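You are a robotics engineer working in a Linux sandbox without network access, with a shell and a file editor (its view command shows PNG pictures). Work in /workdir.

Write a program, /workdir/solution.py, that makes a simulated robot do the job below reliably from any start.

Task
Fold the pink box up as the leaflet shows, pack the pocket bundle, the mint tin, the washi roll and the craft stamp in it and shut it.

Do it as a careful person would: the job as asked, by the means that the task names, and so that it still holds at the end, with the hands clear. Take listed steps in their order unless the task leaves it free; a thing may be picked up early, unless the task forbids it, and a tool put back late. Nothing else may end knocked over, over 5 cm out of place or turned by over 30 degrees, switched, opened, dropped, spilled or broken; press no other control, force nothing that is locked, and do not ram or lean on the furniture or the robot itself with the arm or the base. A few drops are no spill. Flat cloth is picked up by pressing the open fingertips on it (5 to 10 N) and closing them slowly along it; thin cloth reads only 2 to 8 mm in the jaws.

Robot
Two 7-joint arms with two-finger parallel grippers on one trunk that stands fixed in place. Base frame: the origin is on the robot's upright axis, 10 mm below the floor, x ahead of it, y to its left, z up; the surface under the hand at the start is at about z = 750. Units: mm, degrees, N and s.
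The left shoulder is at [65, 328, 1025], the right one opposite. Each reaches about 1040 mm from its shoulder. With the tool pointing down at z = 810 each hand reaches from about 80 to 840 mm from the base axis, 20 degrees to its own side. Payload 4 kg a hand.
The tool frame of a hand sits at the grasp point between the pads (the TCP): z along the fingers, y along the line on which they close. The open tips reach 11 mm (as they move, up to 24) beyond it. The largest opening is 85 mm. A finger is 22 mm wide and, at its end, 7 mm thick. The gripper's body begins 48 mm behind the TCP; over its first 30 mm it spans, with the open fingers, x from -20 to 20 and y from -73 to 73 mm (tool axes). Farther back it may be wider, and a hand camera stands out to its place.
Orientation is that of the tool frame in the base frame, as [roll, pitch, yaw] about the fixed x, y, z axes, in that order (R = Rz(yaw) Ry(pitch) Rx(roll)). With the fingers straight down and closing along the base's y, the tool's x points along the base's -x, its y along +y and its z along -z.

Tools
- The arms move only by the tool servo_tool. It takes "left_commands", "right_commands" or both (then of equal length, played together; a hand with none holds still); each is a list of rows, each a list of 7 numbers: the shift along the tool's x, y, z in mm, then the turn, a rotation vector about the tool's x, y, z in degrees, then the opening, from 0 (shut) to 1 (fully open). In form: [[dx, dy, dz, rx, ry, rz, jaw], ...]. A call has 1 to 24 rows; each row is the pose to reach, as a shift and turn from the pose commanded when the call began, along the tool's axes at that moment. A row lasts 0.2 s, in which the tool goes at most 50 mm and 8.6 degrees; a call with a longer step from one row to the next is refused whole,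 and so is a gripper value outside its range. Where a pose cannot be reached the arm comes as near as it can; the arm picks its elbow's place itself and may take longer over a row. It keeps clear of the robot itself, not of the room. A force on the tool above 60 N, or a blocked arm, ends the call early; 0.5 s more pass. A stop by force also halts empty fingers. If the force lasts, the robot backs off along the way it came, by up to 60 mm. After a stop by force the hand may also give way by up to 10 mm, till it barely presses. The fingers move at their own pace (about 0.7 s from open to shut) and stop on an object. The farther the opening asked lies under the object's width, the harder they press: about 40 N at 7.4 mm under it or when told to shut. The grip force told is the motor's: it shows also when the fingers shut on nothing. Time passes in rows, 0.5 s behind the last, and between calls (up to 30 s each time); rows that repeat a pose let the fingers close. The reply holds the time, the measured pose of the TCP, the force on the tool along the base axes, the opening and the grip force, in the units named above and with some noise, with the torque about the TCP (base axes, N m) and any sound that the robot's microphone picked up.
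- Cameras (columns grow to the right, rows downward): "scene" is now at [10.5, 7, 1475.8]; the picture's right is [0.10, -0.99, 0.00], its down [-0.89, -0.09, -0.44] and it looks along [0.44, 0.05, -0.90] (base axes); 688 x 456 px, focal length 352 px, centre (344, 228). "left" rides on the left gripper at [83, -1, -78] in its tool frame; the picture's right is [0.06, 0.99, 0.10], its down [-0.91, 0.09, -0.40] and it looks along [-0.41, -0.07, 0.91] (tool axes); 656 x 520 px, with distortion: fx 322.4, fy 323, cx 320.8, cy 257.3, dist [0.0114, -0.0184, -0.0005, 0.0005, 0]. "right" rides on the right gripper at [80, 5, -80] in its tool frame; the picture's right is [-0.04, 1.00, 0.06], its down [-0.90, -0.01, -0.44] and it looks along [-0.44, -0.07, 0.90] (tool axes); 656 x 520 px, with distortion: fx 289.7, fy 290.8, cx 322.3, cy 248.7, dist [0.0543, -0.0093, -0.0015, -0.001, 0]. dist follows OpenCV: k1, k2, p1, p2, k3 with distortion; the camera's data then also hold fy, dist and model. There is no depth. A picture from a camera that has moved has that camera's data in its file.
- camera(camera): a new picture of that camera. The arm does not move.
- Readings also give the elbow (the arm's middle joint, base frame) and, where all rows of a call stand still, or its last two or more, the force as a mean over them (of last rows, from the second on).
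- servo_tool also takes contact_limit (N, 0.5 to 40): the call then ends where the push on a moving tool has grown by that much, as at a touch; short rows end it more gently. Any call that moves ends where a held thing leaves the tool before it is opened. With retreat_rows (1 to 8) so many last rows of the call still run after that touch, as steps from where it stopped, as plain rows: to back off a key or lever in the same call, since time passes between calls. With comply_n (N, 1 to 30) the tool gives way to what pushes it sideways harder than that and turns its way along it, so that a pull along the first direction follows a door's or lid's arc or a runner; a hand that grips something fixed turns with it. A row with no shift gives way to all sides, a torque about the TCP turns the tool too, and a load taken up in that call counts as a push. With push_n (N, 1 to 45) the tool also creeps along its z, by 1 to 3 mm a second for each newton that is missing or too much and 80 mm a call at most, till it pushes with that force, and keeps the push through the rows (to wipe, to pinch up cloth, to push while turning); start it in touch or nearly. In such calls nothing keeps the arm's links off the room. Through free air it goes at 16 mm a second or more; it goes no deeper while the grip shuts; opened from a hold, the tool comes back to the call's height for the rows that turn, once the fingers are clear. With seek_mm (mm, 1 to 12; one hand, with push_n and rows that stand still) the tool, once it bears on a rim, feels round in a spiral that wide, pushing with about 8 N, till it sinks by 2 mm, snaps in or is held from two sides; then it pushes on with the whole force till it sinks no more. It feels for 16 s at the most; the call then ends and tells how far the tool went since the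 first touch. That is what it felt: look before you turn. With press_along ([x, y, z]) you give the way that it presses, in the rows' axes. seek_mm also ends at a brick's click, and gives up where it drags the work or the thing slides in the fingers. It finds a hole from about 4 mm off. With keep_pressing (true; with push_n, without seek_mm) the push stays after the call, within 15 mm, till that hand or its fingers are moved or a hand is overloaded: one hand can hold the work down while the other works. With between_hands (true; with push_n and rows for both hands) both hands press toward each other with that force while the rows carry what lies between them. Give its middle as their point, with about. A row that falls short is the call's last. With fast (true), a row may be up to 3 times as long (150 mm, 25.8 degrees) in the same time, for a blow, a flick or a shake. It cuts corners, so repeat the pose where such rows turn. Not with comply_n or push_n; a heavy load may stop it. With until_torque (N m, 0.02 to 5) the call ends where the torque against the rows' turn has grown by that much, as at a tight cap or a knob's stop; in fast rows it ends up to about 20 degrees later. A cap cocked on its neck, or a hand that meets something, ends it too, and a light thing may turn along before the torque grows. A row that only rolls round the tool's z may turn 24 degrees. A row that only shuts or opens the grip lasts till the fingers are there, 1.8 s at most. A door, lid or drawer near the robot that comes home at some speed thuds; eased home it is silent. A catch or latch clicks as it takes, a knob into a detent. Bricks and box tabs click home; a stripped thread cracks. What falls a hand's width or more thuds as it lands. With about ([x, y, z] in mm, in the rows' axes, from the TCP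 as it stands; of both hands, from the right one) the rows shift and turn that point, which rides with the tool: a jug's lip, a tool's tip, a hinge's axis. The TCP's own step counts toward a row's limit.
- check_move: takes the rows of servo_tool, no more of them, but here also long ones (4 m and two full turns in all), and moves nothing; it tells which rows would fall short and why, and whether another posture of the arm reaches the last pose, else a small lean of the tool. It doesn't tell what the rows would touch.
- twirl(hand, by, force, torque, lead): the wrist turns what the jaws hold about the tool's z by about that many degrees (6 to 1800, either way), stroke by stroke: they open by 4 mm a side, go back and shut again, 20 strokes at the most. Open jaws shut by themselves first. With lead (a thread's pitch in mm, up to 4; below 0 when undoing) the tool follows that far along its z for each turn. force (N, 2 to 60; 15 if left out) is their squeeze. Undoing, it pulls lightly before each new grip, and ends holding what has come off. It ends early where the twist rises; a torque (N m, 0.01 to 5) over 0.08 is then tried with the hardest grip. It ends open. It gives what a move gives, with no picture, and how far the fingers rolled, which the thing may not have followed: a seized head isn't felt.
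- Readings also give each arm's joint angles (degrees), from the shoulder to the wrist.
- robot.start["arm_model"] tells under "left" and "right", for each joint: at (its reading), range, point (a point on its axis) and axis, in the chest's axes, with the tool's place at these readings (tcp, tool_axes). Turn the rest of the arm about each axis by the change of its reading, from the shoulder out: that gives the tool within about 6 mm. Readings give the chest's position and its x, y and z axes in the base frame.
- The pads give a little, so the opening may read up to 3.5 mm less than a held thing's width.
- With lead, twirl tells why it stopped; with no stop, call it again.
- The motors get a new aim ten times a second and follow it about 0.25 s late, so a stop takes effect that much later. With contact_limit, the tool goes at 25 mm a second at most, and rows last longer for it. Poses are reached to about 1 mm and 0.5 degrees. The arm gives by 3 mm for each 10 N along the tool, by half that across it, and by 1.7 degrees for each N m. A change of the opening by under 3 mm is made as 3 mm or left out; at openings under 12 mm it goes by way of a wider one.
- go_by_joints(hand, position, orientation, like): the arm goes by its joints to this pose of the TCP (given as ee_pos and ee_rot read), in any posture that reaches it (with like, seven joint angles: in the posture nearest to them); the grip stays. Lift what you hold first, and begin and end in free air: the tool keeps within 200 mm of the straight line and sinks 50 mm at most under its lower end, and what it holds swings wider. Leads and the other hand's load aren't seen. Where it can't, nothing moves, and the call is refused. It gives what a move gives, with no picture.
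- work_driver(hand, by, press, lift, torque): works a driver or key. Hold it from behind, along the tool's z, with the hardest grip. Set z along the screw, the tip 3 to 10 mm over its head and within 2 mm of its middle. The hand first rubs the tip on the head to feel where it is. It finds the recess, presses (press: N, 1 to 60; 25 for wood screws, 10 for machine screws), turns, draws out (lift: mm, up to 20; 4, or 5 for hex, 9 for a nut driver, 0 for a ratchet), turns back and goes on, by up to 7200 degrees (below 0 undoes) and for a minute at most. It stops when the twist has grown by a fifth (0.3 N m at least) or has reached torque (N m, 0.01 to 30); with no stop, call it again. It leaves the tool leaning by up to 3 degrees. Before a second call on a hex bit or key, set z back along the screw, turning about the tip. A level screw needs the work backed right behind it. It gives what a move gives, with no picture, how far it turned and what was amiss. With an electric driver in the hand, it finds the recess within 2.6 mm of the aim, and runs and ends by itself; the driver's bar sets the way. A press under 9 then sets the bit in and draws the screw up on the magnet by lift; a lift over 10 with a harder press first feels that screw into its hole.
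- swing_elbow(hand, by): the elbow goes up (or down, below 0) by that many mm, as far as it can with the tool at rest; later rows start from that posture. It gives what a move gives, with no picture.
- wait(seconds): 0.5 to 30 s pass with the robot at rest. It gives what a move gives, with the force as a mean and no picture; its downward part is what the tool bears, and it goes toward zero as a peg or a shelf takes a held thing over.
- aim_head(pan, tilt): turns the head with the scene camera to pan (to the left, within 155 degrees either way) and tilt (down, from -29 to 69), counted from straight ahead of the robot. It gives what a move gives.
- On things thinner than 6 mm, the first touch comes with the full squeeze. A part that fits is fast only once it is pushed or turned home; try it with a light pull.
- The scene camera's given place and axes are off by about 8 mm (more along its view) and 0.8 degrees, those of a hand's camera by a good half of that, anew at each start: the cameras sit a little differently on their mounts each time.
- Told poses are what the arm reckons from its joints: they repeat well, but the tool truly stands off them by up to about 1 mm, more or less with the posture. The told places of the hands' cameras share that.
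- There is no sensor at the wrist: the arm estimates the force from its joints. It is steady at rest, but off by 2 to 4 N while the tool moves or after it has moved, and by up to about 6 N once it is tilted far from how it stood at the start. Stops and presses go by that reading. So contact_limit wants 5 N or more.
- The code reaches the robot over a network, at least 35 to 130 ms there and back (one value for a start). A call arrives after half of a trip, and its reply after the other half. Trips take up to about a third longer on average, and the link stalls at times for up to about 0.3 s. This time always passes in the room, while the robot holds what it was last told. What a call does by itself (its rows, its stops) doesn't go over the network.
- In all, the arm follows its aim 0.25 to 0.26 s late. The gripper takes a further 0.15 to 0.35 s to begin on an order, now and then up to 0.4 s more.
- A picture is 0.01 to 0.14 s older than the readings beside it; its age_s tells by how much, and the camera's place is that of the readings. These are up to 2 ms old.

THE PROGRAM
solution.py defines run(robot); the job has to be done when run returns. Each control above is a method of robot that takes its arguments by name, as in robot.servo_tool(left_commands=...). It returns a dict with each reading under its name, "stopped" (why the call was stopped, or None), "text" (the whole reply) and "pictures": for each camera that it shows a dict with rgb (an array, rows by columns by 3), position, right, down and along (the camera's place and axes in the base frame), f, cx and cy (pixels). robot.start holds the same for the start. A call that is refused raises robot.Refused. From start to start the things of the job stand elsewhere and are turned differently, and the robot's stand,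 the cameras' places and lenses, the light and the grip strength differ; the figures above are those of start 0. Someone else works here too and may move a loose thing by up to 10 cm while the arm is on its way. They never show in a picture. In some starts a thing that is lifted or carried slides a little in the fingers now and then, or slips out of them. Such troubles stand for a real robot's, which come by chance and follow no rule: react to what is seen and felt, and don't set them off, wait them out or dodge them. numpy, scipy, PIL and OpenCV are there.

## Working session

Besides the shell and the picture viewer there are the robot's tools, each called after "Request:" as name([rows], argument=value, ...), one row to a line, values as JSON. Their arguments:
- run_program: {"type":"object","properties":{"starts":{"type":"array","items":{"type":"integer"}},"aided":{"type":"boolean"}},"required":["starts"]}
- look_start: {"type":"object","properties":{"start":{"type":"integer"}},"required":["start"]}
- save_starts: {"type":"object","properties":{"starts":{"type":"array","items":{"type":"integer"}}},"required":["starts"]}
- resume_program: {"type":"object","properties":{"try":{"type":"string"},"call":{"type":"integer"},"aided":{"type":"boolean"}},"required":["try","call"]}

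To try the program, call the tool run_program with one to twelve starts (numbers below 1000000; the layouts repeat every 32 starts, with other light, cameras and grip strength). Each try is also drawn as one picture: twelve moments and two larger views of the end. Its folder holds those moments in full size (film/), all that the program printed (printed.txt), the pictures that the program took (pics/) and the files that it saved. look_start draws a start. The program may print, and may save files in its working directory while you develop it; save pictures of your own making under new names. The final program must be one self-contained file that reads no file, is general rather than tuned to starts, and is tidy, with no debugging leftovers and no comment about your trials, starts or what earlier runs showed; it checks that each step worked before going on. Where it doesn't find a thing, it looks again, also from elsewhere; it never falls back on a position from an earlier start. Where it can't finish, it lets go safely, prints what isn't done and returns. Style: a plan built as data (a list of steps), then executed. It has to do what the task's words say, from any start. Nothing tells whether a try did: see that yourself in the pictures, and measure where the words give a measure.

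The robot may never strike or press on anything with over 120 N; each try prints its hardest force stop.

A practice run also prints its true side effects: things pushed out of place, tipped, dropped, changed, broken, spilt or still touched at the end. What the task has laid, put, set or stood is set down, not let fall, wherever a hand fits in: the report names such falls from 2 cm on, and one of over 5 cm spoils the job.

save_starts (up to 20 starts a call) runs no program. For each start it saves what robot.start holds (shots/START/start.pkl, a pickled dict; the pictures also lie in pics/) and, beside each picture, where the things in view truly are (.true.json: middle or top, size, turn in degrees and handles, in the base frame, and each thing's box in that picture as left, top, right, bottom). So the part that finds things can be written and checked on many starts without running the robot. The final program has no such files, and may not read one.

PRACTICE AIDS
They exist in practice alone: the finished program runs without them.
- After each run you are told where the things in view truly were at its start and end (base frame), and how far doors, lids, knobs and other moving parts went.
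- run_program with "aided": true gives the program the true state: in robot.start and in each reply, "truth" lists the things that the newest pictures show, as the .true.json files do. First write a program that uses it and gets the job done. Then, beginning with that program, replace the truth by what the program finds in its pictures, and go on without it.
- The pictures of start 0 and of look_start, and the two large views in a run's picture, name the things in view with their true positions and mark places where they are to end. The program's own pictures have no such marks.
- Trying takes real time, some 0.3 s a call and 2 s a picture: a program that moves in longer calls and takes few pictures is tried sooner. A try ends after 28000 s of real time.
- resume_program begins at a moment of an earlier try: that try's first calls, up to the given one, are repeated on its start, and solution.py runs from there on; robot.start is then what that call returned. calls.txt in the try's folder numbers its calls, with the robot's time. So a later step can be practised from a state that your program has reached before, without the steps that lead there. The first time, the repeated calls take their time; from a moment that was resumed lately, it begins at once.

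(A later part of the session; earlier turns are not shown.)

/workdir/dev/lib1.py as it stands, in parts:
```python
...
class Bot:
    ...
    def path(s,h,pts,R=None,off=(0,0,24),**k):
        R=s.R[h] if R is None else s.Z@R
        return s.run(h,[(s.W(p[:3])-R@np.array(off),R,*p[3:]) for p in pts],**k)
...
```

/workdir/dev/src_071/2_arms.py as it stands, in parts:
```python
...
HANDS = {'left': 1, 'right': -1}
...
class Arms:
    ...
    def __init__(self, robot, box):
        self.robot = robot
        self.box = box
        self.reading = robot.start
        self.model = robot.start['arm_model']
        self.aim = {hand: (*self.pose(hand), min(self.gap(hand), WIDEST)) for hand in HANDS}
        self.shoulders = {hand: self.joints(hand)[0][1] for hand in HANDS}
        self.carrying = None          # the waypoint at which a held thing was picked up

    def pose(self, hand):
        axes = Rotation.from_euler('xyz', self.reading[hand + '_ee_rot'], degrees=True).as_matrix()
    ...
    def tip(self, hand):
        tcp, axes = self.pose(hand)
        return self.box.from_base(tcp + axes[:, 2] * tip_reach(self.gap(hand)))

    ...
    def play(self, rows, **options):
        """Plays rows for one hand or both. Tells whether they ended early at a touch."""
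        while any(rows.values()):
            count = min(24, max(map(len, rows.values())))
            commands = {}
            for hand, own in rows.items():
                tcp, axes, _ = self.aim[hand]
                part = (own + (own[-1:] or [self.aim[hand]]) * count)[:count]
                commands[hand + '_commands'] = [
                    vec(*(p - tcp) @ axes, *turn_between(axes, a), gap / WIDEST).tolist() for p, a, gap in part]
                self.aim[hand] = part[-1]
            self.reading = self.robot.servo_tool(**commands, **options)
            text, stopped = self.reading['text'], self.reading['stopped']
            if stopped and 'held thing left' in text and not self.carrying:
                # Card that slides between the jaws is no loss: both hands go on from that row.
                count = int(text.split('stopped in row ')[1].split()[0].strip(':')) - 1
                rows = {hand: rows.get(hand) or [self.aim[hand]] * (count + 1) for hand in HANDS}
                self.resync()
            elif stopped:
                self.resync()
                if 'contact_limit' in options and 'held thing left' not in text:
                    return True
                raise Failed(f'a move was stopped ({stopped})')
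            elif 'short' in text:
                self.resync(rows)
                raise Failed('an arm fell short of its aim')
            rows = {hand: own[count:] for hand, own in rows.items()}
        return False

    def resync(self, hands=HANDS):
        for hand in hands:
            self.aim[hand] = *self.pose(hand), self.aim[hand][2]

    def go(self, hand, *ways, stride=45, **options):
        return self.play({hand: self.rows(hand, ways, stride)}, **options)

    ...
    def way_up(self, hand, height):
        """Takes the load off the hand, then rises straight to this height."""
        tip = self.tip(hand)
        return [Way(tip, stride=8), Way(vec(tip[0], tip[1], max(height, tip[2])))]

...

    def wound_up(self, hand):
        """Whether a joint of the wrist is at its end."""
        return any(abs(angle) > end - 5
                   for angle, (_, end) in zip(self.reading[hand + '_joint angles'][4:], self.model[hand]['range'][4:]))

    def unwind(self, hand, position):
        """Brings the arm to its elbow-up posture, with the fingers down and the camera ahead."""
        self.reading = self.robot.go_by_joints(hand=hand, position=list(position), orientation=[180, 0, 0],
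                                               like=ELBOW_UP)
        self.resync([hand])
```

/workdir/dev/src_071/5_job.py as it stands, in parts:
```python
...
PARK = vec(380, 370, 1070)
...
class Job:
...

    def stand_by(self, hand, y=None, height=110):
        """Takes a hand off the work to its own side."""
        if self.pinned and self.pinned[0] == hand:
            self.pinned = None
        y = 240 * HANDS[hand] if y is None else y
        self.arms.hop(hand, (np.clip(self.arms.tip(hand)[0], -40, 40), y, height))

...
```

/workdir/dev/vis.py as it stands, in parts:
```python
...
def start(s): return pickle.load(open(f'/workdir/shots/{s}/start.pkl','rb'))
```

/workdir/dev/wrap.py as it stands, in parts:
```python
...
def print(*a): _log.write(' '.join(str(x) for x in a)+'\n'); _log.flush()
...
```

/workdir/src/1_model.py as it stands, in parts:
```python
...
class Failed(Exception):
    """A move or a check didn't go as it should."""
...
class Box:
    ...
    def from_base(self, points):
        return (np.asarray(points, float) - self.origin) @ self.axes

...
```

```bash
cd /workdir && cat src/6_fold.py
```

```text
# ---------------------------------------------------------------- folding

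def lift_edge(job, hand, hinge, out, length, axes, force, lift, top):
    """Starts a flat panel: a fingertip pushes on its cut toward the hinge and rubs it upward."""
    arms = job.arms

    def at(reach, height=0.0):
        return hinge + out * (reach + FINGER) + height * Z

    arms.hop(hand, at(length + 6, 4), axes, 70)
    arms.go(hand, at(length + 5, -0.5), Way(at(length), force=-2 * Z), stride=4)
    felt = length
    for _ in range(4):
        arms.go(hand, Way(at(felt), force=-force * out - 2 * Z), stride=4)
        guess, felt = felt, (arms.tip(hand) - hinge) @ out - FINGER
        if guess - felt < 1.2:
            break
    if abs(felt - length) > 7:
        raise Failed("the card's edge isn't felt")
    ways = []
    for angle in span(0, top, 150 / length):
        along, normal = out * cos(angle) + Z * sin(angle), Z * cos(angle) - out * sin(angle)
        ways.append(Way(at(felt - length) + length * along, force=lift * min(1, angle / 14) * normal - force * along))
    arms.go(hand, *ways)
    arms.go(hand, at(length * cos(top) + 3, length * sin(top) + 5), at(length + 6, length * sin(top)), stride=12)


def fold_over(job, hand, hinge, out, length, axes, now, top, hold):
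    """Pushes a started panel from outside over to the top angle, and lets it spring back."""
    arms = job.arms

    def at(angle):
        if angle <= 90:
            reach, height = length * cos(angle), max(1.5, length * sin(angle) - 13)
        else:
            reach, height = (length - 13) * cos(angle), 1.5 + (length - 13) * sin(angle) - 1.5 * cos(angle)
        return hinge + out * (reach + 1.5 * sin(angle) + FINGER) + height * Z

    first = np.clip(now - 25, 15, 60)
    arms.hop(hand, at(first) + 7 * out + 0.5 * Z, axes, 70)
    arms.go(hand, *[Way(at(angle), force=-4 * out) for angle in span(first, 90, 7.5)],
            *[Way(at(angle), force=5.6 * (Z * cos(angle) - out * sin(angle))) for angle in span(90, top, 10)[1:]])
    arms.wait(hold)
    arms.go(hand, *[at(angle) for angle in span(top, 55, 20)])


Crease = namedtuple('Crease', 'least first hold force lift')
CREASES = {
    'side': Crease(84, 148, 10, 19, 4.5),
    'wing': Crease(91, 162, 4, 18, 4.7),
    'flap': Crease(64, 124, 2, 17, 5.3),      # stays springy: its rub keeps the lid shut
}


def crease(job, name, hand, y=0, lean=0):
    """Folds a side, a wing or the flap till it rests at its angle."""
    panel, want = PANELS[name], CREASES[name.split()[-1]]
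    hinge, out = panel.hinge * (1, 1, 0) + y * Y, panel.out
    axes = down(90 * out[1], 0, lean)
    top = None
    for attempt in range(7):
        job.arms.hop(hand, hinge + 25 * out + 90 * Z, axes)
        angle, = job.look(name)
        job.check_pin()
        if angle >= want.least:
            return
        if angle < 16:
            lift_edge(job, hand, hinge, out, panel.length, axes, want.force + min(attempt, 2) * 2, want.lift, 48)
            job.expect({name: 25})
        else:
            top = want.first if top is None else min(176, top + min(15, (want.least + 4 - angle) / 0.65))
            fold_over(job, hand, hinge, out, panel.length, axes, angle, top, want.hold)
            job.expect({name: 0.58 * top, **{ear: -15 for ear, p in PANELS.items() if p.parent == name}})
    raise Failed(f"the {name} doesn't stay up")


def fold_side(job, side):
    sign = SIDES[side]
    holder = 'left' if side == 'far' else 'right'
    job.pin(holder, -25 * sign, 35 * sign, down(0, -5 * sign, 20 * sign), 34, (8 * sign, 0))
    crease(job, side + ' side', OTHER[holder], -5 * sign)


def fold_ear(job, side, end):
    """Swings an ear in round its upright hinge, far enough to rest square.

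    The hand leans away from the hinge, so that it pushes low on the ear and leaves the side standing.
    """
    arms, name = job.arms, f'{side} {end} ear'
    sx, sy = SIDES[side], 1 if end == 'front' else -1
    hand = 'left' if end == 'front' else 'right'
    job.pin(OTHER[hand], 0, -40 * sy, down(0, 0, -20 * sy), 32)

    def along(angle):
        return vec(-sx * sin(angle), sy * cos(angle), 0)

    def at(angle, force=3.0):
        radius = np.interp(angle, (-45, -15, 0, 45, 90, 125, 146), (66, 52, 48, 41, 37, 42, 50))
        outside = along(angle - 90)
        nose = vec(81.5 * sx, 73.5 * sy, 8) + radius * along(angle) + (1.5 + FINGER * abs(cos(angle - 35))) * outside
        return Way(nose + 8 * along(35), force=-force * outside)

    axes = down(35 * sx * sy, *(31 * along(35) + 4 * along(-55))[:2])
    for top in (162, 169, 175, None):
        arms.hop(hand, (40 * sx - 20, 120 * sy, 90))
        angle, = job.look(name)
        job.check_pin()
        if angle > 85:
            return
        if top:
            first = np.clip(angle - 33, -50, 35)
            arms.hop(hand, at(first).tip, axes, 75)
            arms.go(hand, *map(at, span(first, top, 10)))
            arms.wait(3)
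            arms.go(hand, *[at(angle, 0) for angle in span(top, 65, 20)])
            job.expect({name: 90})
    raise Failed(f"the {name} doesn't stay in")


def raise_front_wall(job):
    """Starts the inner wall, stands the front wall up by pushing on it, and creases the wall's top."""
    arms, axes = job.arms, down(-90)
    job.pin('right', 0, -45, down(0, 0, -22), 36, (0, 5))
    for attempt in range(4):
        arms.hop('left', (12, 190, 110), axes)
        started, = job.look('inner wall')
        job.check_pin()
        if started > 11:
            break
        lift_edge(job, 'left', vec(12, 128.6, 0), Y, 50.8, axes, 17 + attempt * 2, 4.5, 54)
    else:
        raise Failed("the inner wall doesn't come off the table")

    def at(angle):
        radius = np.interp(angle, (0, 10, 30, 60), (101, 97, 87, 84))
        leaning = down(-90, 0, np.interp(angle, (0, 20, 50, 90), (0, 20, 20, 0)))
        corner = vec(12, 76.5 + radius * cos(angle) + 1.5 * sin(angle), 1 + radius * sin(angle))
        return Way(corner - FINGER * leaning[:, 0], leaning, force=-np.interp(angle, (0, 40), (4, 2)) * Y)

    arms.hop('left', (12, 196, 2), axes)
    arms.go('left', at(0)._replace(stride=4), *map(at, [*range(3, 20, 3), 22, 26, *range(30, 91, 5)]))
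    arms.go('left', *[Way((0, y + FINGER, z), force=(0, -inward, -downward), rows=4) for y, z, inward, downward in (
        (70, 72, 5, 2), (65, 63, 7, 6), (62, 57, 5, 14), (61, 52, 4, 25))], stride=3)
    arms.press('left', (0, -5, -36), 5)
    arms.go('left', (0, 73, 57), (0, 77, 70), (0, 86, 90), stride=6)
    arms.hop('left', (0, 170, 120), axes)
    job.expect({'front wall': 54, 'wall top': 45, 'inner wall': 27})
    if job.look('front wall', 'wall top')[0] < 35:
        raise Failed("the front wall doesn't stay up")


def roll_wall_over(job):
    """The left jaws roll the inner wall down over the ears and hold it, and the right hand presses its tabs home."""
    arms = job.arms
    job.pin('right', 0, -45, down(0, 0, -22), 36)

    def inner_finger_at(y, z, gap, lean, rows=4):
        axes = down(0, 0, lean)
        return Way(vec(42, y, z) - axes[:, 1] * gap / 2, axes, gap, rows=rows)

    first = inner_finger_at(128, 63, 43, 50)
    arms.hop('left', first.tip, first.axes, 125, first.gap)
    arms.go('left', *[inner_finger_at(y, z, 43, lean, 2) for y, z, lean in (
        (108, 65, 50), (95, 72, 50), (76, 76, 50), (52.5, 76, 50), (45, 67.5, 35), (39.5, 56, 18), (38, 43, 0))],
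        stride=6)
    for pose in ((41, 35, 39, 0), (45, 27, 35.5, -4), (49, 20, 32, -8), (54, 15, 28, -8), (59, 13, 24, -8),
                 (64, 13, 19.5, -8), (68.3, 13, 15.5, -8), (70, 13, 9, -2.5)):
        arms.go('left', inner_finger_at(*pose))
        if arms.force('left')[2] > 30 or arms.gap('left') > 46:
            raise Failed('the inner wall jams')
    job.pinned = None
    arms.hop('right', (-52, 73, 64), down(-90, -15, -8))
    arms.go('right', Way((-52, 73, 54), force=-20 * Z), stride=3)
    arms.press('right', -36 * Z, 3)
    arms.wait(8)
    arms.go('left', inner_finger_at(60, 15, 28, 0))
    job.stand_by('right', -130)
    arms.go('left', inner_finger_at(44, 18, 60, 0))
    arms.hop('left', (0, 140, 110), down(-90))
    job.expect({'front wall': 90, 'wall top': 85, 'inner wall': 95, 'near front ear': 90, 'far front ear': 90})
    if job.look('front wall')[0] < 82:
        raise Failed("the tabs haven't caught")
    job.fix('front wall', 'wall top', 'inner wall', 'near front ear', 'far front ear', 'near side', 'far side')


def slide_tray(job, side):
    """Takes the front wall between the left fingers and draws the lid into both hands' reach."""
    arms, box = job.arms, job.box
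    for _ in range(5):
        job.survey()
        goal, good = work_place(job, side, -200, 120, 20, 138, 200)
        if good:
            return
        grip = vec(0, 73, 27)
        job.hover('left', grip + 70 * Z, down(), 30)
        arms.go('left', Way(grip, stride=25), Way(grip, gap=8.5, rows=6))
        arms.go('left', Way(box.from_base(goal.to_base(grip)), down(goal.yaw - box.yaw), rows=4), stride=10)
        arms.go('left', Way(gap=30, rows=4))
        job.believe(Box(goal.origin, goal.yaw, box.angles))
    raise Failed("the box doesn't follow the fingers")


def fold_wing(job, side):
    sign = SIDES[side]
    holder = 'left' if side == 'far' else 'right'
    job.pin(holder, -27 * sign, -205 + 25 * sign, down(0, -4 - 4 * sign, 23 * sign), 26, (7 * sign, 0))
    crease(job, side + ' wing', OTHER[holder], -5, 10 if side == 'near' else 0)


def fold_flap(job):
    job.pin('left', 0, -175, down(0, 0, 25), 26, (0, -7))
    crease(job, 'flap', 'right')


LID_LOOKOUT = (-20, -300, 170)


def on_lid(x, along, inward, wall, lid):
    """The point so far along the lid and inside it, with the back wall and the lid folded by these angles."""
    slope = wall + lid
    return PANELS['back wall'].hinge + vec(x, -49.1 * cos(wall) - along * cos(slope) + inward * sin(slope),
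                                           49.1 * sin(wall) + along * sin(slope) + inward * cos(slope))


def behind_lid(wall, lid, force=1.2, backing=1):
    """A right fingertip against the lid's outside. As the lid comes over, the other one stands behind the wall."""
    slope = wall + lid
    yaw, lean, gap, along = (np.interp(slope, (30, 70, 100, 125, 145, 180), values) for values in (
        (-90, -90, 0, 0, 0, 0), (48, 43, 43, 43, 43, 8), (0, 0, 0, 76, 76, 76), (108, 108, 95, 72, 70.4, 77.4)))
    axes = down(yaw, 0, -lean)
    normal = vec(0, sin(slope), cos(slope))
    finger = on_lid(0, along, -1.5 - abs(normal @ axes) @ (FINGER, 3.5, 0), wall, lid)
    return Way(finger + axes[:, 1] * (gap / 2 + 3.5), axes, gap, force * normal + backing * min(1, lid / 40) * Y)


def raise_back_wall(job):
    """Lifts the lid by a wing, then pushes it from below till the back wall is creased."""
    arms = job.arms
    job.pin('left', 0, 15, down(90, 0, 18), 22)
    sign = -1 if job.box.origin[0] > 450 else 1

    def at_wing(wall, x=77, gap=0, rows=1):
        return Way(on_lid(sign * x, 58, 20, wall, 0), down(-90, 0, wall - 42), gap, rows=rows)

    for _ in range(5):
        arms.hop('right', LID_LOOKOUT)
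        wall, = job.look('back wall')
        job.check_pin()
        if wall > 36:
            return
        if wall < 14:
            arms.go('right', Way(on_lid(sign * 85, 110, 70, wall, 0), down(-90, 0, wall - 42), 50),
                    at_wing(wall, 85, 50, 4), at_wing(wall, 81, 20, 3), at_wing(wall, rows=6))
            arms.go('right', *map(at_wing, span(wall, 52, 4)))
            arms.wait(3)
            arms.go('right', *map(at_wing, span(52, 22, 7)), at_wing(22, 82, 50, 5),
                    Way(on_lid(sign * 82, 70, 70, 22, 0), stride=20))
            job.expect({'back wall': 21})
        else:
            arms.go('right', Way((0, -295, 50), down(-90, 0, -45)), behind_lid(14, 0, 0)._replace(stride=15))
            arms.go('right', *[behind_lid(angle, 0) for angle in span(14, 90, 5)],
                    *[behind_lid(90, angle) for angle in (5, 10, 15)])
            arms.wait(8)
            arms.go('right', *[behind_lid(angle, 0, 0) for angle in span(90, 30, 8)], (0, -290, 90))
            job.expect({'back wall': 43})
            job.box.angles['lid'] = 3
    raise Failed("the back wall doesn't stay up")


def swing_lid_in(job):
    """The right hand swings the lid over while the left stops the box and then guides the flap inside."""
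    arms, axes = job.arms, down(90, 0, 17)
    corner = FINGER * axes[:, 0]

    def on_flap(lid, flap):
        return Way(on_lid(0, 144.8 + 19 * cos(flap), 19 * sin(flap), 90, lid) + corner, force=-4 * Y)

    job.pinned = None
    arms.hop('right', LID_LOOKOUT, height=210)
    arms.hop('left', vec(0, 90, 100) + corner, axes)
    job.look('back wall', 'lid')
    arms.go('left', vec(0, 90, 100) + corner, vec(0, 90, 42) + corner, Way(vec(0, 78, 42) + corner, stride=5))
    arms.go('right', Way((0, -295, 60), down(-90, 0, -45)), behind_lid(22, 0, 0)._replace(stride=20))
    arms.go('right', *[behind_lid(angle, 0) for angle in span(22, 90, 5)],
            *[behind_lid(90, angle, 2) for angle in span(0, 58, 2.5)])
    job.expect({'back wall': 52, 'lid': 45})
    arms.go('left', (0, 102, 42), (0, 102, 110))
    for flap in (114, 120, 126):
        arms.go_both([on_flap(58, 58), on_flap(58, flap)._replace(stride=4)], [behind_lid(90, 58, 3, 2)])
        angles = span(58, 78, 2)
        arms.go_both([on_flap(angle, flap) for angle in angles], [behind_lid(90, angle, 3, 3) for angle in angles])
        if arms.force('right')[2] < 12:
            arms.go('left', (0, 105, 66), (0, 105, 85))
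            arms.go('right', *[behind_lid(90, angle, 5) for angle in span(78, 88, 2)])
            return
        arms.go_both([on_flap(58, flap)._replace(rows=6)], [behind_lid(90, angle) for angle in span(78, 58, 4)])
    raise Failed("the flap doesn't go in")


def lid_print(job):
    return Map(job.view('right'), job.box.to_base((0, -5, RIM)), 52, 1).pink


def shut_lid(job):
    """Holds the lid flush with the front wall till its creases have set, and sees that its print stays put."""
    arms, flush = job.arms, vec(0, 68, RIM)
    swing_lid_in(job)
    for attempt in range(3):
        arms.hop('left', flush + 16 * Z, down(90, 0, 4), 85)
        arms.go('left', Way(flush, force=-14 * Z), stride=3)
        if arms.tip('left')[2] > RIM + 4:
            raise Failed("the lid doesn't go down")
        if attempt == 0:
            arms.go('right', behind_lid(90, 78, 0, -8))
        arms.hop('right', (-50, -150, 115))
        arms.wait(30 if attempt else 15)
        held = lid_print(job)
        arms.go('left', Way(flush + 8 * Z, stride=2), (0, 150, 120))
        arms.wait(10)
        likeness = cv2.matchTemplate(lid_print(job), held[12:-12, 12:-12], cv2.TM_CCOEFF_NORMED)
        if likeness[10:15, 10:15].max() > likeness.max() - 0.05:
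            views = [job.view(camera) for camera in MOUNT_SLACK]
            if support(views, fit_box(views, job.box.folded({'back wall': 88, 'lid': 92, 'flap': 88}))) > 0.85:
                return
            break
    raise Failed("the lid doesn't stay shut")
```

```bash
cd /workdir && ls runs/072_start151 | head; sed -n 440,450p runs/072_start151/calls.txt | cut -c1-300; dev/L 72.151 22 23 | tail -60; python3 -c "
import pickle
s=pickle.load(open('shots/3/start.pkl','rb')); m=s['arm_model']
for h in m:
    print(h)
    for k,v in m[h].items(): print('  ',k,v)
"
```

```text
calls.txt
film
film.png
log.txt
pics
printed.txt
rec.pkl
solution.py
440 852.6 s servo_tool
441 854.0 s servo_tool
442 854.0 s camera
443 854.2 s camera
444 855.1 s servo_tool
445 858.9 s servo_tool
446 860.9 s servo_tool
447 862.2 s servo_tool
448 863.6 s servo_tool
449 865.6 s servo_tool
450 866.5 s servo_tool
    .433 l[29.6,38.8,114.8] F[1,-0,2] 
    .435 l[29.9,38.8,114.9] F[2,0,2] 
3D #436 roll s99 [32,39,30] tilt0/0 e[-0,-0,-1] 14s
TRUE washi roll [32,39,31] yaw 49 tilt 0
  grip cost 23 w47 gap56 pitch16 fits1 [32,39,27] y [0.90,-0.44,0.00]
    .437 l[22.9,24.6,81.0] F[0,0,2] g56.3/0 
    .438 l[29.9,38.8,26.6] F[1,1,0] g56.3/0 
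    .439 l[29.9,39.4,28.0] F[1,1,0] g46.1/21  roll[31,40,33]49
    .440 l[29.9,-38.3,72.3] F[0,0,0] g46.1/20  roll[29,-38,77]75/tilt11
    .441 l[28.9,-37.8,72.3] F[1,0,0] g46.1/20 
  look #443 t=854 [455,-133,741]0.3 s0.96 e[0.3,-0.1,-0.4,0.3] 
    .444 l[29.8,-37.4,72.5] F[1,0,0] g46.1/20 
    .445 l[28.9,-37.5,12.8] F[0,-1,2] g46.1/20  roll[29,-37,18]75/tilt11
    .446 l[26.7,-37.0,12.5] F[0,-0,2] g54.5/0  roll[30,-38,13]76
    .447 l[20.5,-42.2,32.8] F[-2,-0,1] g54.5/0 
  #448 NOTE left hand out of reach, approached as far as the arm can: row 3 (row 3: the arm would meet the other arm; short by 31.0 mm and 0.0 degrees)
    .448 l[18.4,-41.8,84.4] F[1,1,1] g54.5/0 
TRUE washi roll [30,-38,13] yaw 75 tilt 0
pack washi roll an arm fell short of its aim
    .449 l[18.0,-42.3,86.2] F[1,1,1] g64.4/0 
  #450 NOTE left hand out of reach, approached as far as the arm can: row 2 (row 2: the arm would meet the other arm; short by 42.0 mm and 0.0 degrees)
    .450 l[18.0,-42.5,86.9] F[1,0,1] g64.4/0 
    .451 r[-72.4,-233.9,328.1] F[0,-1,2] 
  #452 NOTE left hand out of reach, approached as far as the arm can: row 2 (row 2: the arm would meet the other arm; short by 28.0 mm and 0.0 degrees)
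    .452 l[18.1,-42.4,86.9] F[1,0,1] g64.4/0 
TRUE washi roll [30,-38,13] yaw 75 tilt 0
pack washi roll an arm fell short of its aim
    .453 l[17.5,-43.3,89.7] F[1,0,1] g74.5/0 
  #454 NOTE left hand out of reach, approached as far as the arm can: row 2 (row 2: the arm would meet the other arm; short by 40.0 mm and 0.0 degrees)
    .454 l[17.6,-43.3,89.7] F[1,0,1] g74.5/0 
    .455 r[-72.4,-233.9,328.1] F[0,-1,2] 
GAVE UP washi roll
done: pack the washi roll
== 23 pack2 craft stamp #455 t=872 [455,-133,741]0.3 s0.96 e[0.2,-0.1,-0.4,0.3] 
  #456 NOTE left hand out of reach, approached as far as the arm can: row 2 (row 2: the arm would meet the other arm; short by 25.0 mm and 0.0 degrees)
    .456 l[17.6,-43.3,89.7] F[1,0,0] g74.5/0 
TRUE craft stamp [-61,143,11] yaw 122 tilt 0
pack craft stamp an arm fell short of its aim
    .457 l[16.8,-44.3,93.1] F[1,0,1] g84.4/0 
  #458 NOTE left hand out of reach, approached as far as the arm can: row 2 (row 2: the arm would meet the other arm; short by 37.0 mm and 0.0 degrees)
    .458 l[16.8,-44.3,93.1] F[1,0,1] g84.4/0 
    .459 r[-72.4,-233.9,328.1] F[0,-1,2] 
  #460 NOTE left hand out of reach, approached as far as the arm can: row 2 (row 2: the arm would meet the other arm; short by 22.0 mm and 0.0 degrees)
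    .460 l[16.8,-44.3,93.1] F[1,0,1] g84.4/0 
TRUE craft stamp [-61,143,11] yaw 122 tilt 0
pack craft stamp an arm fell short of its aim
    .461 l[16.8,-44.3,93.1] F[1,0,0] g84.4/0 
  #462 NOTE left hand out of reach, approached as far as the arm can: row 2 (row 2: the arm would meet the other arm; short by 37.0 mm and 0.0 degrees)
    .462 l[16.8,-44.3,93.1] F[1,0,0] g84.4/0 
    .463 r[-72.4,-233.9,328.1] F[0,-1,2] 
  #464 NOTE left hand out of reach, approached as far as the arm can: row 2 (row 2: the arm would meet the other arm; short by 22.0 mm and 0.0 degrees)
    .464 l[16.8,-44.3,93.1] F[1,0,0] g84.4/0 
TRUE craft stamp [-61,143,11] yaw 122 tilt 0
pack craft stamp an arm fell short of its aim
    .465 l[16.8,-44.3,93.1] F[1,0,1] g84.4/0 
  #466 NOTE left hand out of reach, approached as far as the arm can: row 2 (row 2: the arm would meet the other arm; short by 37.0 mm and 0.0 degrees)
    .466 l[16.9,-44.0,91.8] F[1,1,1] g84.4/0 
    .467 r[-72.4,-233.8,328.1] F[0,-1,2] 
GAVE UP craft stamp
done: pack the craft stamp
left
   at [-15.08, 27.05, -43.29, 87.9, 19.08, 72.66, 149.13]
   range [[-175.0, 175.0], [-126.0, 126.0], [-175.0, 175.0], [2.0, 145.0], [-175.0, 175.0], [-117.0, 117.0], [-175.0, 175.0]]
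   point [[60.0, 330.0, -128.4], [58.6, 335.2, 0.0], [149.3, 366.2, 187.4], [239.1, 385.6, 376.7], [407.5, 278.3, 316.6], [494.2, 226.3, 285.0], [494.1, 226.2, 117.5]]
   axis [[0.0, 0.0, -1.0], [-0.2602, 0.9655, 0.0], [0.4391, 0.1183, 0.8906], [0.4003, 0.8617, -0.3118], [0.8199, -0.4888, -0.2981], [0.5121, 0.8589, 0.0001], [-0.0001, 0.0002, -1.0]]
   slides [False, False, False, False, False, False, False]
   tcp [494.1, 226.3, -24.5]
   tool_axes [[-1.0, -0.0011, 0.0001], [-0.0011, 1.0, 0.0002], [-0.0001, 0.0002, -1.0]]
right
   at [-34.96, 37.6, -76.57, 90.79, 36.91, 81.15, 135.14]
   range [[-175.0, 175.0], [-126.0, 126.0], [-175.0, 175.0], [2.0, 145.0], [-175.0, 175.0], [-117.0, 117.0], [-175.0, 175.0]]
   point [[60.0, -330.0, -128.4], [56.9, -334.4, 0.0], [158.5, -413.2, 166.7], [260.5, -482.7, 337.1], [403.4, -333.5, 309.1], [477.6, -259.6, 292.9], [477.6, -259.4, 125.5]]
   axis [[0.0, 0.0, 1.0], [0.573, 0.8195, 0.0], [-0.5, 0.3496, -0.7923], [-0.4985, 0.6319, 0.5935], [-0.7011, -0.6965, 0.1527], [-0.7048, 0.7094, -0.0001], [-0.0009, -0.0008, 1.0]]
   slides [False, False, False, False, False, False, False]
   tcp [477.7, -259.2, -16.6]
   tool_axes [[-1.0, 0.0008, -0.0009], [0.0008, 1.0, 0.0008], [0.0009, 0.0008, -1.0]]
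```

```bash
cd /workdir && cat > dev/joints.py <<'E'
import sys,glob,pickle,numpy as np
np.set_printoptions(precision=0,suppress=True,linewidth=170)
for r in sys.argv[1:]:
  for d in sorted(glob.glob('/workdir/runs/%03d_start%s'%(int(r.split('.')[0]),(r.split('.')+['*'])[1]))):
    S=pickle.load(open(d+'/rec.pkl','rb'))['states']; print(d[-12:])
    for k in (2,13,19,20,21,22,23,24):
        if k in S:
            s=pickle.loads(S[k]); r_=s['reading']; print('  ',k,np.array(r_['left_joint angles']),np.array(r_['left_elbow']),np.array(r_['left_ee_pos']),np.array(s['box']['origin']))
E
python3 dev/joints.py 72.151 72.149 71.130 71.132 71.133
```

```text
072_start151
   2 [-23.   2. -17.  98.   1.  80.   6.] [  72.  341. 1445.] [ 380.  370. 1081.] [ 505. -370.  742.]
   13 [ 24.  52. -49.  74.  39.  71.  17.] [ 365.  203. 1286.] [441. -86. 876.] [ 441. -224.  741.]
   19 [  30.   50.  -18.   91.    0.   26. -130.] [ 341.  172. 1295.] [ 453. -111.  770.] [ 456. -133.  741.]
   20 [-72.   8. -71.  95.   7.  83.  -0.] [  66.  380. 1443.] [ 379.  370. 1095.] [ 456. -132.  741.]
   21 [ 30.  51. -45.  73.  36.  70. -76.] [ 345.  174. 1293.] [ 413. -114.  881.] [ 456. -132.  741.]
   22 [ 32.  48. -47.  80.  36.  68. -83.] [ 328.  172. 1308.] [ 357. -115.  882.] [ 455. -133.  741.]
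   23 [  55.   67.  -16.   33.   31.   91. -157.] [ 285.   14. 1188.] [ 470. -181.  845.] [ 455. -133.  741.]
   24 [  55.   68.  -16.   33.   31.   91. -157.] [ 285.   14. 1188.] [ 470. -180.  844.] [ 455. -133.  741.]
072_start149
   2 [-22.   2. -15.  98.   0.  80.   7.] [  69.  340. 1445.] [ 379.  370. 1080.] [ 417. -173.  762.]
   13 [ 32.  39. -23.  86.  17.  58.  31.] [ 286.  198. 1354.] [421. -34. 881.] [ 422. -175.  745.]
   19 [  39.   42.   -3.  106.  -32.   21. -103.] [ 286.  157. 1335.] [406. -61. 774.] [408. -85. 745.]
   20 [ 2.  1. 10. 96. -0. 82.  8.] [  71.  335. 1445.] [ 381.  369. 1095.] [407. -83. 745.]
   21 [ 51.  36.  -1.  88.   1.  57. -53.] [ 219.  145. 1368.] [377. -65. 885.] [406. -83. 745.]
   22 [ 57.  32.  -1.  96.   1.  53. -60.] [ 185.  148. 1383.] [312. -68. 884.] [407. -83. 745.]
   23 [ 56.  41.   3.  77.  -2.  62. -55.] [ 219.  104. 1342.] [ 382. -121.  885.] [407. -83. 745.]
   24 [-11.   2.  -4. 100.   0.  78.   8.] [  74.  338. 1445.] [ 380.  370. 1070.] [406. -84. 745.]
071_start130
   2 [-25.   2. -18.  98.   0.  80.   7.] [  72.  342. 1445.] [ 380.  371. 1081.] [ 471. -173.  737.]
   13 [ 33.  43. -20.  79.  15.  61.  34.] [ 303.  180. 1334.] [453. -48. 872.] [ 456. -188.  738.]
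   19 [  38.   47.    1.   97.  -32.   27. -103.] [ 304.  144. 1313.] [458. -73. 767.] [460. -96. 738.]
   20 [ 3.  1. 10. 96. -0. 82.  8.] [  70.  335. 1445.] [ 381.  369. 1094.] [459. -93. 738.]
   21 [ 44.  41.  -7.  78.   5.  60. -54.] [ 264.  142. 1341.] [428. -77. 877.] [458. -94. 738.]
   22 [ 50.  37.  -6.  88.   4.  56. -59.] [ 225.  140. 1362.] [362. -81. 877.] [457. -94. 738.]
   23 [ 50.  47.  -3.  67.   2.  67. -55.] [ 263.   98. 1311.] [ 432. -134.  876.] [459. -94. 738.]
   24 [ 58.  42.   2.  77.  -1.  61. -58.] [ 213.   96. 1339.] [ 361. -137.  878.] [459. -95. 738.]
071_start132
   2 [-22.   2. -15.  98.   0.  80.   7.] [  69.  340. 1445.] [ 379.  370. 1081.] [ 423. -295.  745.]
   13 [ 36.  46. -29.  76.  23.  64.  18.] [ 305.  158. 1320.] [ 407. -107.  876.] [ 416. -245.  742.]
   19 [  43.   47.   -5.   95.  -19.   25. -122.] [ 290.  123. 1310.] [ 416. -132.  771.] [ 419. -156.  742.]
   20 [-6.  2.  1. 96.  0. 83.  7.] [  71.  337. 1445.] [ 381.  369. 1097.] [ 419. -156.  742.]
   21 [ 51.  44.  -8.  73.   6.  64. -62.] [ 248.  108. 1328.] [ 387. -137.  881.] [ 417. -155.  742.]
   22 [ 58.  40.  -6.  80.   5.  60. -68.] [ 209.  105. 1348.] [ 321. -143.  881.] [ 417. -155.  742.]
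   23 [ 57.  51.  -2.  58.   1.  72. -62.] [ 242.   60. 1291.] [ 391. -194.  881.] [ 417. -155.  742.]
   24 [ 65.  46.   2.  68.  -2.  67. -66.] [ 195.   58. 1317.] [ 321. -198.  881.] [ 418. -155.  742.]
071_start133
   2 [-22.   2. -14.  98.   0.  80.   7.] [  70.  340. 1445.] [ 380.  370. 1081.] [ 616. -254.  752.]
   13 [  8.  54. -52.  74.  43.  71.  23.] [ 396.  289. 1275.] [535.  27. 867.] [ 550. -109.  731.]
   19 [  14.   51.  -20.   93.    2.   27. -123.] [ 377.  254. 1291.] [530.   6. 760.] [534. -18. 731.]
   20 [-70.   8. -71.  94.   8.  84.  -2.] [  68.  380. 1443.] [ 379.  367. 1098.] [533. -16. 731.]
   21 [ 16.  49. -42.  77.  34.  67. -68.] [ 366.  252. 1303.] [500.  -2. 871.] [533. -16. 731.]
   22 [ 18.  44. -42.  88.  32.  62. -74.] [ 338.  247. 1330.] [432. -10. 871.] [531. -17. 731.]
   23 [ 24.  53. -38.  66.  32.  71. -67.] [ 368.  202. 1281.] [506. -58. 870.] [532. -17. 731.]
   24 [ 27.  48. -38.  78.  30.  65. -74.] [ 338.  198. 1312.] [437. -66. 870.] [533. -17. 731.]
```

```bash
cd /workdir && dev/L 72.149 23 23 | head -90; echo ------; dev/L 72.152 20 23 | grep -n -B14 -A14 '#381 NOTE'
```

```text
== 23 pack2 craft stamp #444 t=849 [407,-83,745]1.6 s0.96 e[0.9,0.8,-0.4,-0.4] 
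    .445 l[30.4,352.4,116.4] F[0,-0,0] 
  thing #446 at [89,352] stamp 0.70[-0,-0]
TRUE craft stamp [90,353,11] yaw 91 tilt 0
  grip cost 0 w27 gap47 pitch0 fits1 [89,352,7] y [1.00,0.01,0.00]
    .447 l[90.3,352.8,63.9] F[-0,1,0] g47.2/0 
    .449 l[90.7,352.5,7.7] F[-1,0,1] g47.2/0 
    .450 l[90.1,352.4,8.6] F[-0,1,-0] g28.0/25  stamp[91,353,14]90
    .451 l[7.5,70.3,73.4] F[1,1,1] g34.7/0  stamp[-41,91,15]-7/tilt90
DROP craft stamp row 15 at [8,70,96]
    .452 l[7.5,70.3,72.4] F[1,1,1] g20.0/0 
    .453 r[-28.3,-285.7,319.5] F[-1,2,0] 
    .454 l[7.5,70.3,73.0] F[1,1,1] g30.1/0 
    .455 l[8.3,70.7,130.2] F[-1,1,-1] g30.1/0 
    .456 l[-52.1,70.7,115.4] F[1,1,0] 
  thing #457 at [7,70] roll 0.57[-1,0] tin 0.80[-1,-1] bundle 0.47[-1,0]
    .458 l[8.3,70.7,115.3] F[0,1,0] 
    .460 l[8.1,70.9,115.6] F[1,0,1] 
    .462 l[8.9,70.7,115.8] F[0,1,0] 
    .464 l[8.7,70.7,115.3] F[0,1,1] 
3D #465 stamp none
    .466 l[-14.1,452.5,325.0] F[1,0,-0] r[-33.9,-285.9,323.8] F[-0,-0,-1] 
  look #467 t=910 [407,-83,745]1.6 s0.99 e[1.0,1.5,-0.4,-0.4] 
    .468 l[-122.1,91.5,115.1] F[1,1,1] 
  thing #469 at [-62,92]
    .470 l[-59.2,-0.5,115.3] F[1,2,0] 
  thing #471 at [0,0] tin 0.80[-2,0] bundle 0.45[-2,0]
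    .472 l[-89.7,191.2,115.9] F[0,1,0] 
  thing #473 at [-30,191]
    .474 l[91.0,185.8,115.3] F[0,1,0] 
  thing #475 at [150,186]
    .476 l[-84.0,391.0,115.6] F[0,-0,0] 
  thing #477 at [-24,391]
    .478 l[96.5,386.3,115.7] F[-1,2,-0] 
  thing #479 at [156,386]
    .480 l[-122.8,91.4,115.5] F[-0,1,-1] 
  thing #481 at [-62,92]
    .482 l[-62.0,92.0,115.9] F[-0,1,0] 
    .484 l[-62.4,92.0,115.8] F[-0,1,-0] 
    .486 l[-61.9,91.4,115.2] F[-1,1,0] 
    .488 l[-62.2,91.6,116.1] F[-0,1,1] 
3D #489 stamp none
    .490 l[-60.2,-0.1,115.8] F[-1,0,1] 
  thing #491 at [0,0] tin 0.80[-2,0] bundle 0.45[-2,0]
    .492 l[0.8,-0.6,115.2] F[-0,2,0] 
    .494 l[0.1,0.1,115.3] F[0,-0,0] 
    .496 l[0.5,0.2,115.0] F[-1,1,1] 
    .498 l[0.5,-0.5,115.9] F[0,0,1] 
3D #499 stamp none
    .500 l[-89.2,190.6,116.1] F[0,1,0] 
  thing #501 at [-30,191]
    .502 l[-29.7,190.7,115.2] F[-0,1,1] 
    .504 l[-28.9,190.7,116.1] F[0,0,0] 
    .506 l[-29.7,190.1,115.2] F[0,1,-1] 
    .508 l[-29.5,190.5,115.3] F[0,0,0] 
3D #509 stamp s51 [-41,91,14] tilt90/90 e[0,1,-1] 9s
TRUE craft stamp [-41,91,15] yaw -7 tilt 90
  grip cost 36 w49 gap64 pitch0 fits0 [-40,101,11] y [1.00,-0.09,0.00]
    .510 l[-39.3,100.8,68.1] F[-0,1,0] g64.0/0 
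    .511 l[-39.0,101.0,11.4] F[0,1,0] g64.0/0 
    .512 l[-39.1,100.9,12.8] F[-0,2,-1] g49.9/25  stamp[-40,91,18]-7/tilt90
    .513 l[14.7,141.9,85.7] F[-0,1,-2] g49.9/25  stamp[10,150,82]-152/tilt45
    .514 l[21.1,153.2,85.0] F[-0,0,-2] g49.9/26  stamp[22,163,81]-181/tilt40
    .515 l[20.0,152.2,84.7] F[1,2,-1] g49.9/25 
  look #517 t=1042 [406,-84,745]2.1 s0.99 e[-0.4,0.4,-0.4,0.1] 
    .518 l[20.0,152.3,84.6] F[0,2,-2] g49.9/26  stamp[21,162,81]-181/tilt40
    .519 l[20.9,152.2,23.0] F[-1,2,0] g49.9/25  stamp[22,162,19]-181/tilt41
    .520 l[21.2,152.3,23.7] F[-1,2,-1] g57.9/0  stamp[21,172,11]-180
    .521 l[22.2,190.3,57.5] F[-0,2,-0] g57.9/0 
    .522 l[-39.1,152.3,115.5] F[-1,1,0] 
  thing #523 at [21,152] bundle 0.47[-24,3] stamp 0.70[-1,0]
TRUE craft stamp [21,172,11] yaw -180 tilt 0
  grip cost 3 w29 gap49 pitch0 fits1 [21,172,7] y [0.03,-1.00,0.00]
    .524 l[21.2,172.1,63.8] F[-0,0,0] g49.6/0 
    .526 l[21.0,172.4,8.1] F[-1,0,2] g49.6/0 
    .527 l[21.2,172.2,8.5] F[-0,2,-0] g28.0/23  stamp[21,172,14]-178
  #528 NOTE left hand out of reach, approached as far as the arm can: row 9 (row 9: joint 6, 7 at its end (1 is at the shoulder); short by 4.0 mm and 2.0 degrees)
    .528 l[8.4,109.8,73.7] F[-0,-0,0] g28.0/22  stamp[9,110,79]-165/tilt1
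pack craft stamp an arm fell short of its aim
    .529 r[-33.6,-285.1,323.1] F[-1,0,0] 
    .530 l[20.8,173.6,26.6] F[-0,1,1] g28.0/23  stamp[20,173,32]-177
    .531 l[20.5,172.9,6.6] F[1,0,0] g28.0/23  stamp[20,172,12]-177
    .532 l[20.5,172.9,7.7] F[1,0,1] g38.1/0 
    .533 l[20.7,172.9,129.8] F[-0,1,-0] g38.1/0 
    .534 l[-52.3,110.0,114.0] F[-0,2,-0] 
  thing #535 at [8,110] tin 0.81[-3,-3] bundle 0.47[-21,1] stamp 0.71[-1,-1]
    .536 l[-40.2,171.9,114.7] F[1,0,-1] 
  thing #537 at [20,171] stamp 0.71[-1,1]
    .538 l[20.0,173.9,114.7] F[-0,0,0] 
    .540 l[19.9,173.8,114.8] F[0,0,0] 
------
25-    .364 l[-6.6,38.0,24.2] F[-2,0,2] g80.3/0 
26-    .365 l[-6.2,37.7,25.1] F[-0,-2,-1] g60.5/32  bundle[-7,37,32]-5/tilt90
27-    .366 l[-64.4,136.0,85.0] F[-0,-2,-0] g60.5/32  bundle[-66,140,90]-150/tilt123
28-    .367 l[-80.0,159.4,84.6] F[-2,-3,1] g60.5/32  bundle[-80,163,90]-180/tilt126
29-    .368 l[-80.4,159.2,84.5] F[-1,-3,1] g60.5/31 
30-  look #370 t=706 [409,-112,749]3.2 s1.00 e[0.2,-0.4,-0.4,-0.8] 
31-    .371 l[-80.3,159.4,84.5] F[-2,-2,1] g60.5/32  bundle[-81,164,90]-180/tilt126
32-    .372 l[-80.4,159.4,22.8] F[-2,-2,2] g60.5/32  bundle[-81,163,28]-180/tilt126
33-    .373 l[-80.7,158.8,22.8] F[-2,-2,2] g69.2/0 
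34-    .374 l[-81.1,188.6,63.8] F[-2,-3,-1] g69.2/0 
35-    .375 l[-140.6,159.5,115.1] F[-1,-0,-0] 
36-  thing #376 at [-80,159]
37-    .377 l[-80.2,159.0,114.8] F[-1,-0,2] 
38-    .379 l[-80.4,159.2,115.0] F[-0,-1,-0] 
39:  #381 NOTE left hand out of reach, approached as far as the arm can: row 12 (row 12: joint 6, 7 at its end (1 is at the shoulder); short by 2.0 mm and 4.0 degrees)
40-    .381 l[-80.7,160.7,115.4] F[-0,-2,0] 
41-TRUE pocket bundle [-81,163,28] yaw -180 tilt 126
42-pack pocket bundle an arm fell short of its aim
43-    .382 r[-42.3,-255.7,316.4] F[-0,0,1] 
44-    .383 l[-80.6,161.1,129.6] F[0,-1,-1] 
45-    .385 l[-141.4,159.2,114.3] F[-1,0,0] 
46-  thing #386 at [-80,159]
47-    .387 l[-80.4,159.6,114.9] F[-1,-1,0] 
48-    .389 l[-80.5,159.3,115.4] F[-1,0,-1] 
49-    .391 l[-80.9,159.9,115.5] F[0,-1,-0] 
50-    .393 l[-80.7,159.4,114.7] F[-0,0,-0] 
51-3D #394 bundle s106 [-80,182,9] tilt0/126 e[-1,19,-19] 17s
52-TRUE pocket bundle [-81,163,28] yaw -180 tilt 126
53-  grip cost 0 w46 gap66 pitch0 fits1 [-80,182,7] y [0.02,-1.00,0.00]
```

View /workdir/runs/072_start151/film.png

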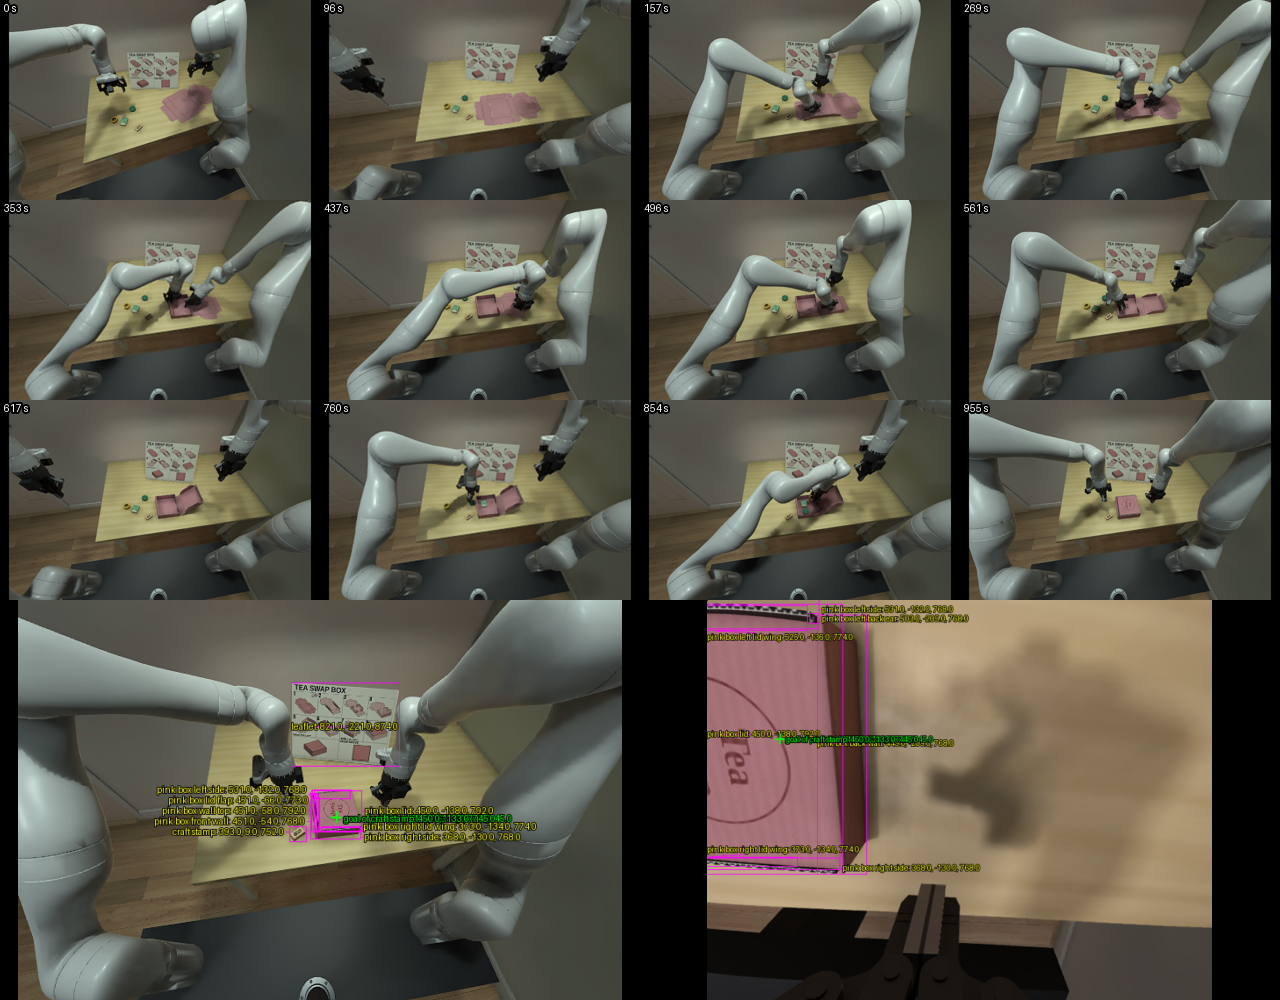

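```bash
cd /workdir && cat dev/ed.py && cp -r src dev/src_072 && python3 - <<'E'
import sys; sys.path.insert(0,'dev')
from ed import *
def R(f,a,b):
    s=open(f).read(); assert s.count(a)==1,(f,a,s.count(a)); open(f,'w').write(s.replace(a,b))
A,J,P,L='src/2_arms.py','src/5_job.py','src/7_pack.py','src/8_plan.py'
R(A,"""        self.carrying = None          # the waypoint at which a held thing was picked up
""","""        self.carrying = None          # the waypoint at which a held thing was picked up
        self.cramped = set()          # the arms that have fallen short in their present posture
""")
R(A,"""                self.resync(rows)
                raise Failed('an arm""","""                self.resync(rows)
                self.cramped.update(rows)
                raise Failed('an arm""")
R(A,'''    def wound_up(self, hand):
        """Whether a joint of the wrist is at its end."""
        return any(abs(angle) > end - 5
                   for angle, (_, end) in zip(self.reading[hand + '_joint angles'][4:], self.model[hand]['range'][4:]))

''','')
R(A,"""        self.resync([hand])
""","""        self.resync([hand])
        self.cramped.discard(hand)
""")
R(J,'''    def stand_by(self, hand, y=None, height=110):''','''    def park(self, hand):
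        """Takes an arm out of the head's view of the table, and to a fresh posture."""
        place = PARK * (1, HANDS[hand], 1)
        for _ in range(6):            # at a joint's end it gets on by a row at a time
            with suppress(Failed):
                self.arms.go(hand, *self.arms.way_up(hand, 130)[1:] * int(self.arms.tip(hand)[2] < 120),
                             self.box.from_base(place))
                break
        self.arms.unwind(hand, place)

    def stand_by(self, hand, y=None, height=110):''')
E
grep -h -o "NOTE.*out of reach.*" runs/0[4-7]*/log.txt | sed 's/row [0-9]*//g; s/short by.*//' | sort | uniq -c | sort -rn | head -20; grep -c "out of reach" runs/0[5-7]*/log.txt | grep -v ':0'
```

```text
import re,glob
def _f(k): return glob.glob(f'/workdir/src/{k}_*.py')[0] if isinstance(k,int) else '/workdir/'+k
def rep(k,a,b,n=1):
    s=open(_f(k)).read(); assert s.count(a)>=1 and (n==0 or s.count(a)==n),(s.count(a),a); open(_f(k),'w').write(s.replace(a,b))
def fn(k,name,new):
    "replace a def (top level or method) by new text"
    s=open(_f(k)).read(); m=re.search(r'^( *)(def|class) '+name+r'\b',s,re.M); assert m,name; ind=len(m.group(1))
    e=re.compile(r'\n+(?= {0,%d}[^ \n])|\n*\Z'%ind).search(s,m.end())
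    open(_f(k),'w').write(s[:m.start()]+(new.strip('\n')+s[e.start():] if new else s[e.end():]))
     41 NOTE left hand out of reach, approached as far as the arm can:  (: joint 6, 7 at its end (1 is at the shoulder); 
     14 NOTE left hand out of reach, approached as far as the arm can:  (: joint 7 at its end (1 is at the shoulder); 
     10 NOTE left hand out of reach, approached as far as the arm can:  (: the arm would meet the other arm; 
     10 NOTE left hand out of reach, approached as far as the arm can:  (: joint 4 at its end (1 is at the shoulder); 
      2 NOTE right hand out of reach, approached as far as the arm can:  (: joint 4 at its end (1 is at the shoulder); 
      1 NOTE left hand out of reach, approached as far as the arm can:  (: the arm can't take that pose from this posture; 
runs/055_start10/log.txt:6
runs/055_start18/log.txt:1
runs/055_start7/log.txt:4
runs/060_start10/log.txt:2
runs/066_start0/log.txt:11
runs/066_start12/log.txt:14
runs/066_start2/log.txt:3
runs/066_start4/log.txt:13
runs/066_start7/log.txt:11
runs/072_start149/log.txt:2
runs/072_start151/log.txt:10
runs/072_start152/log.txt:1
```

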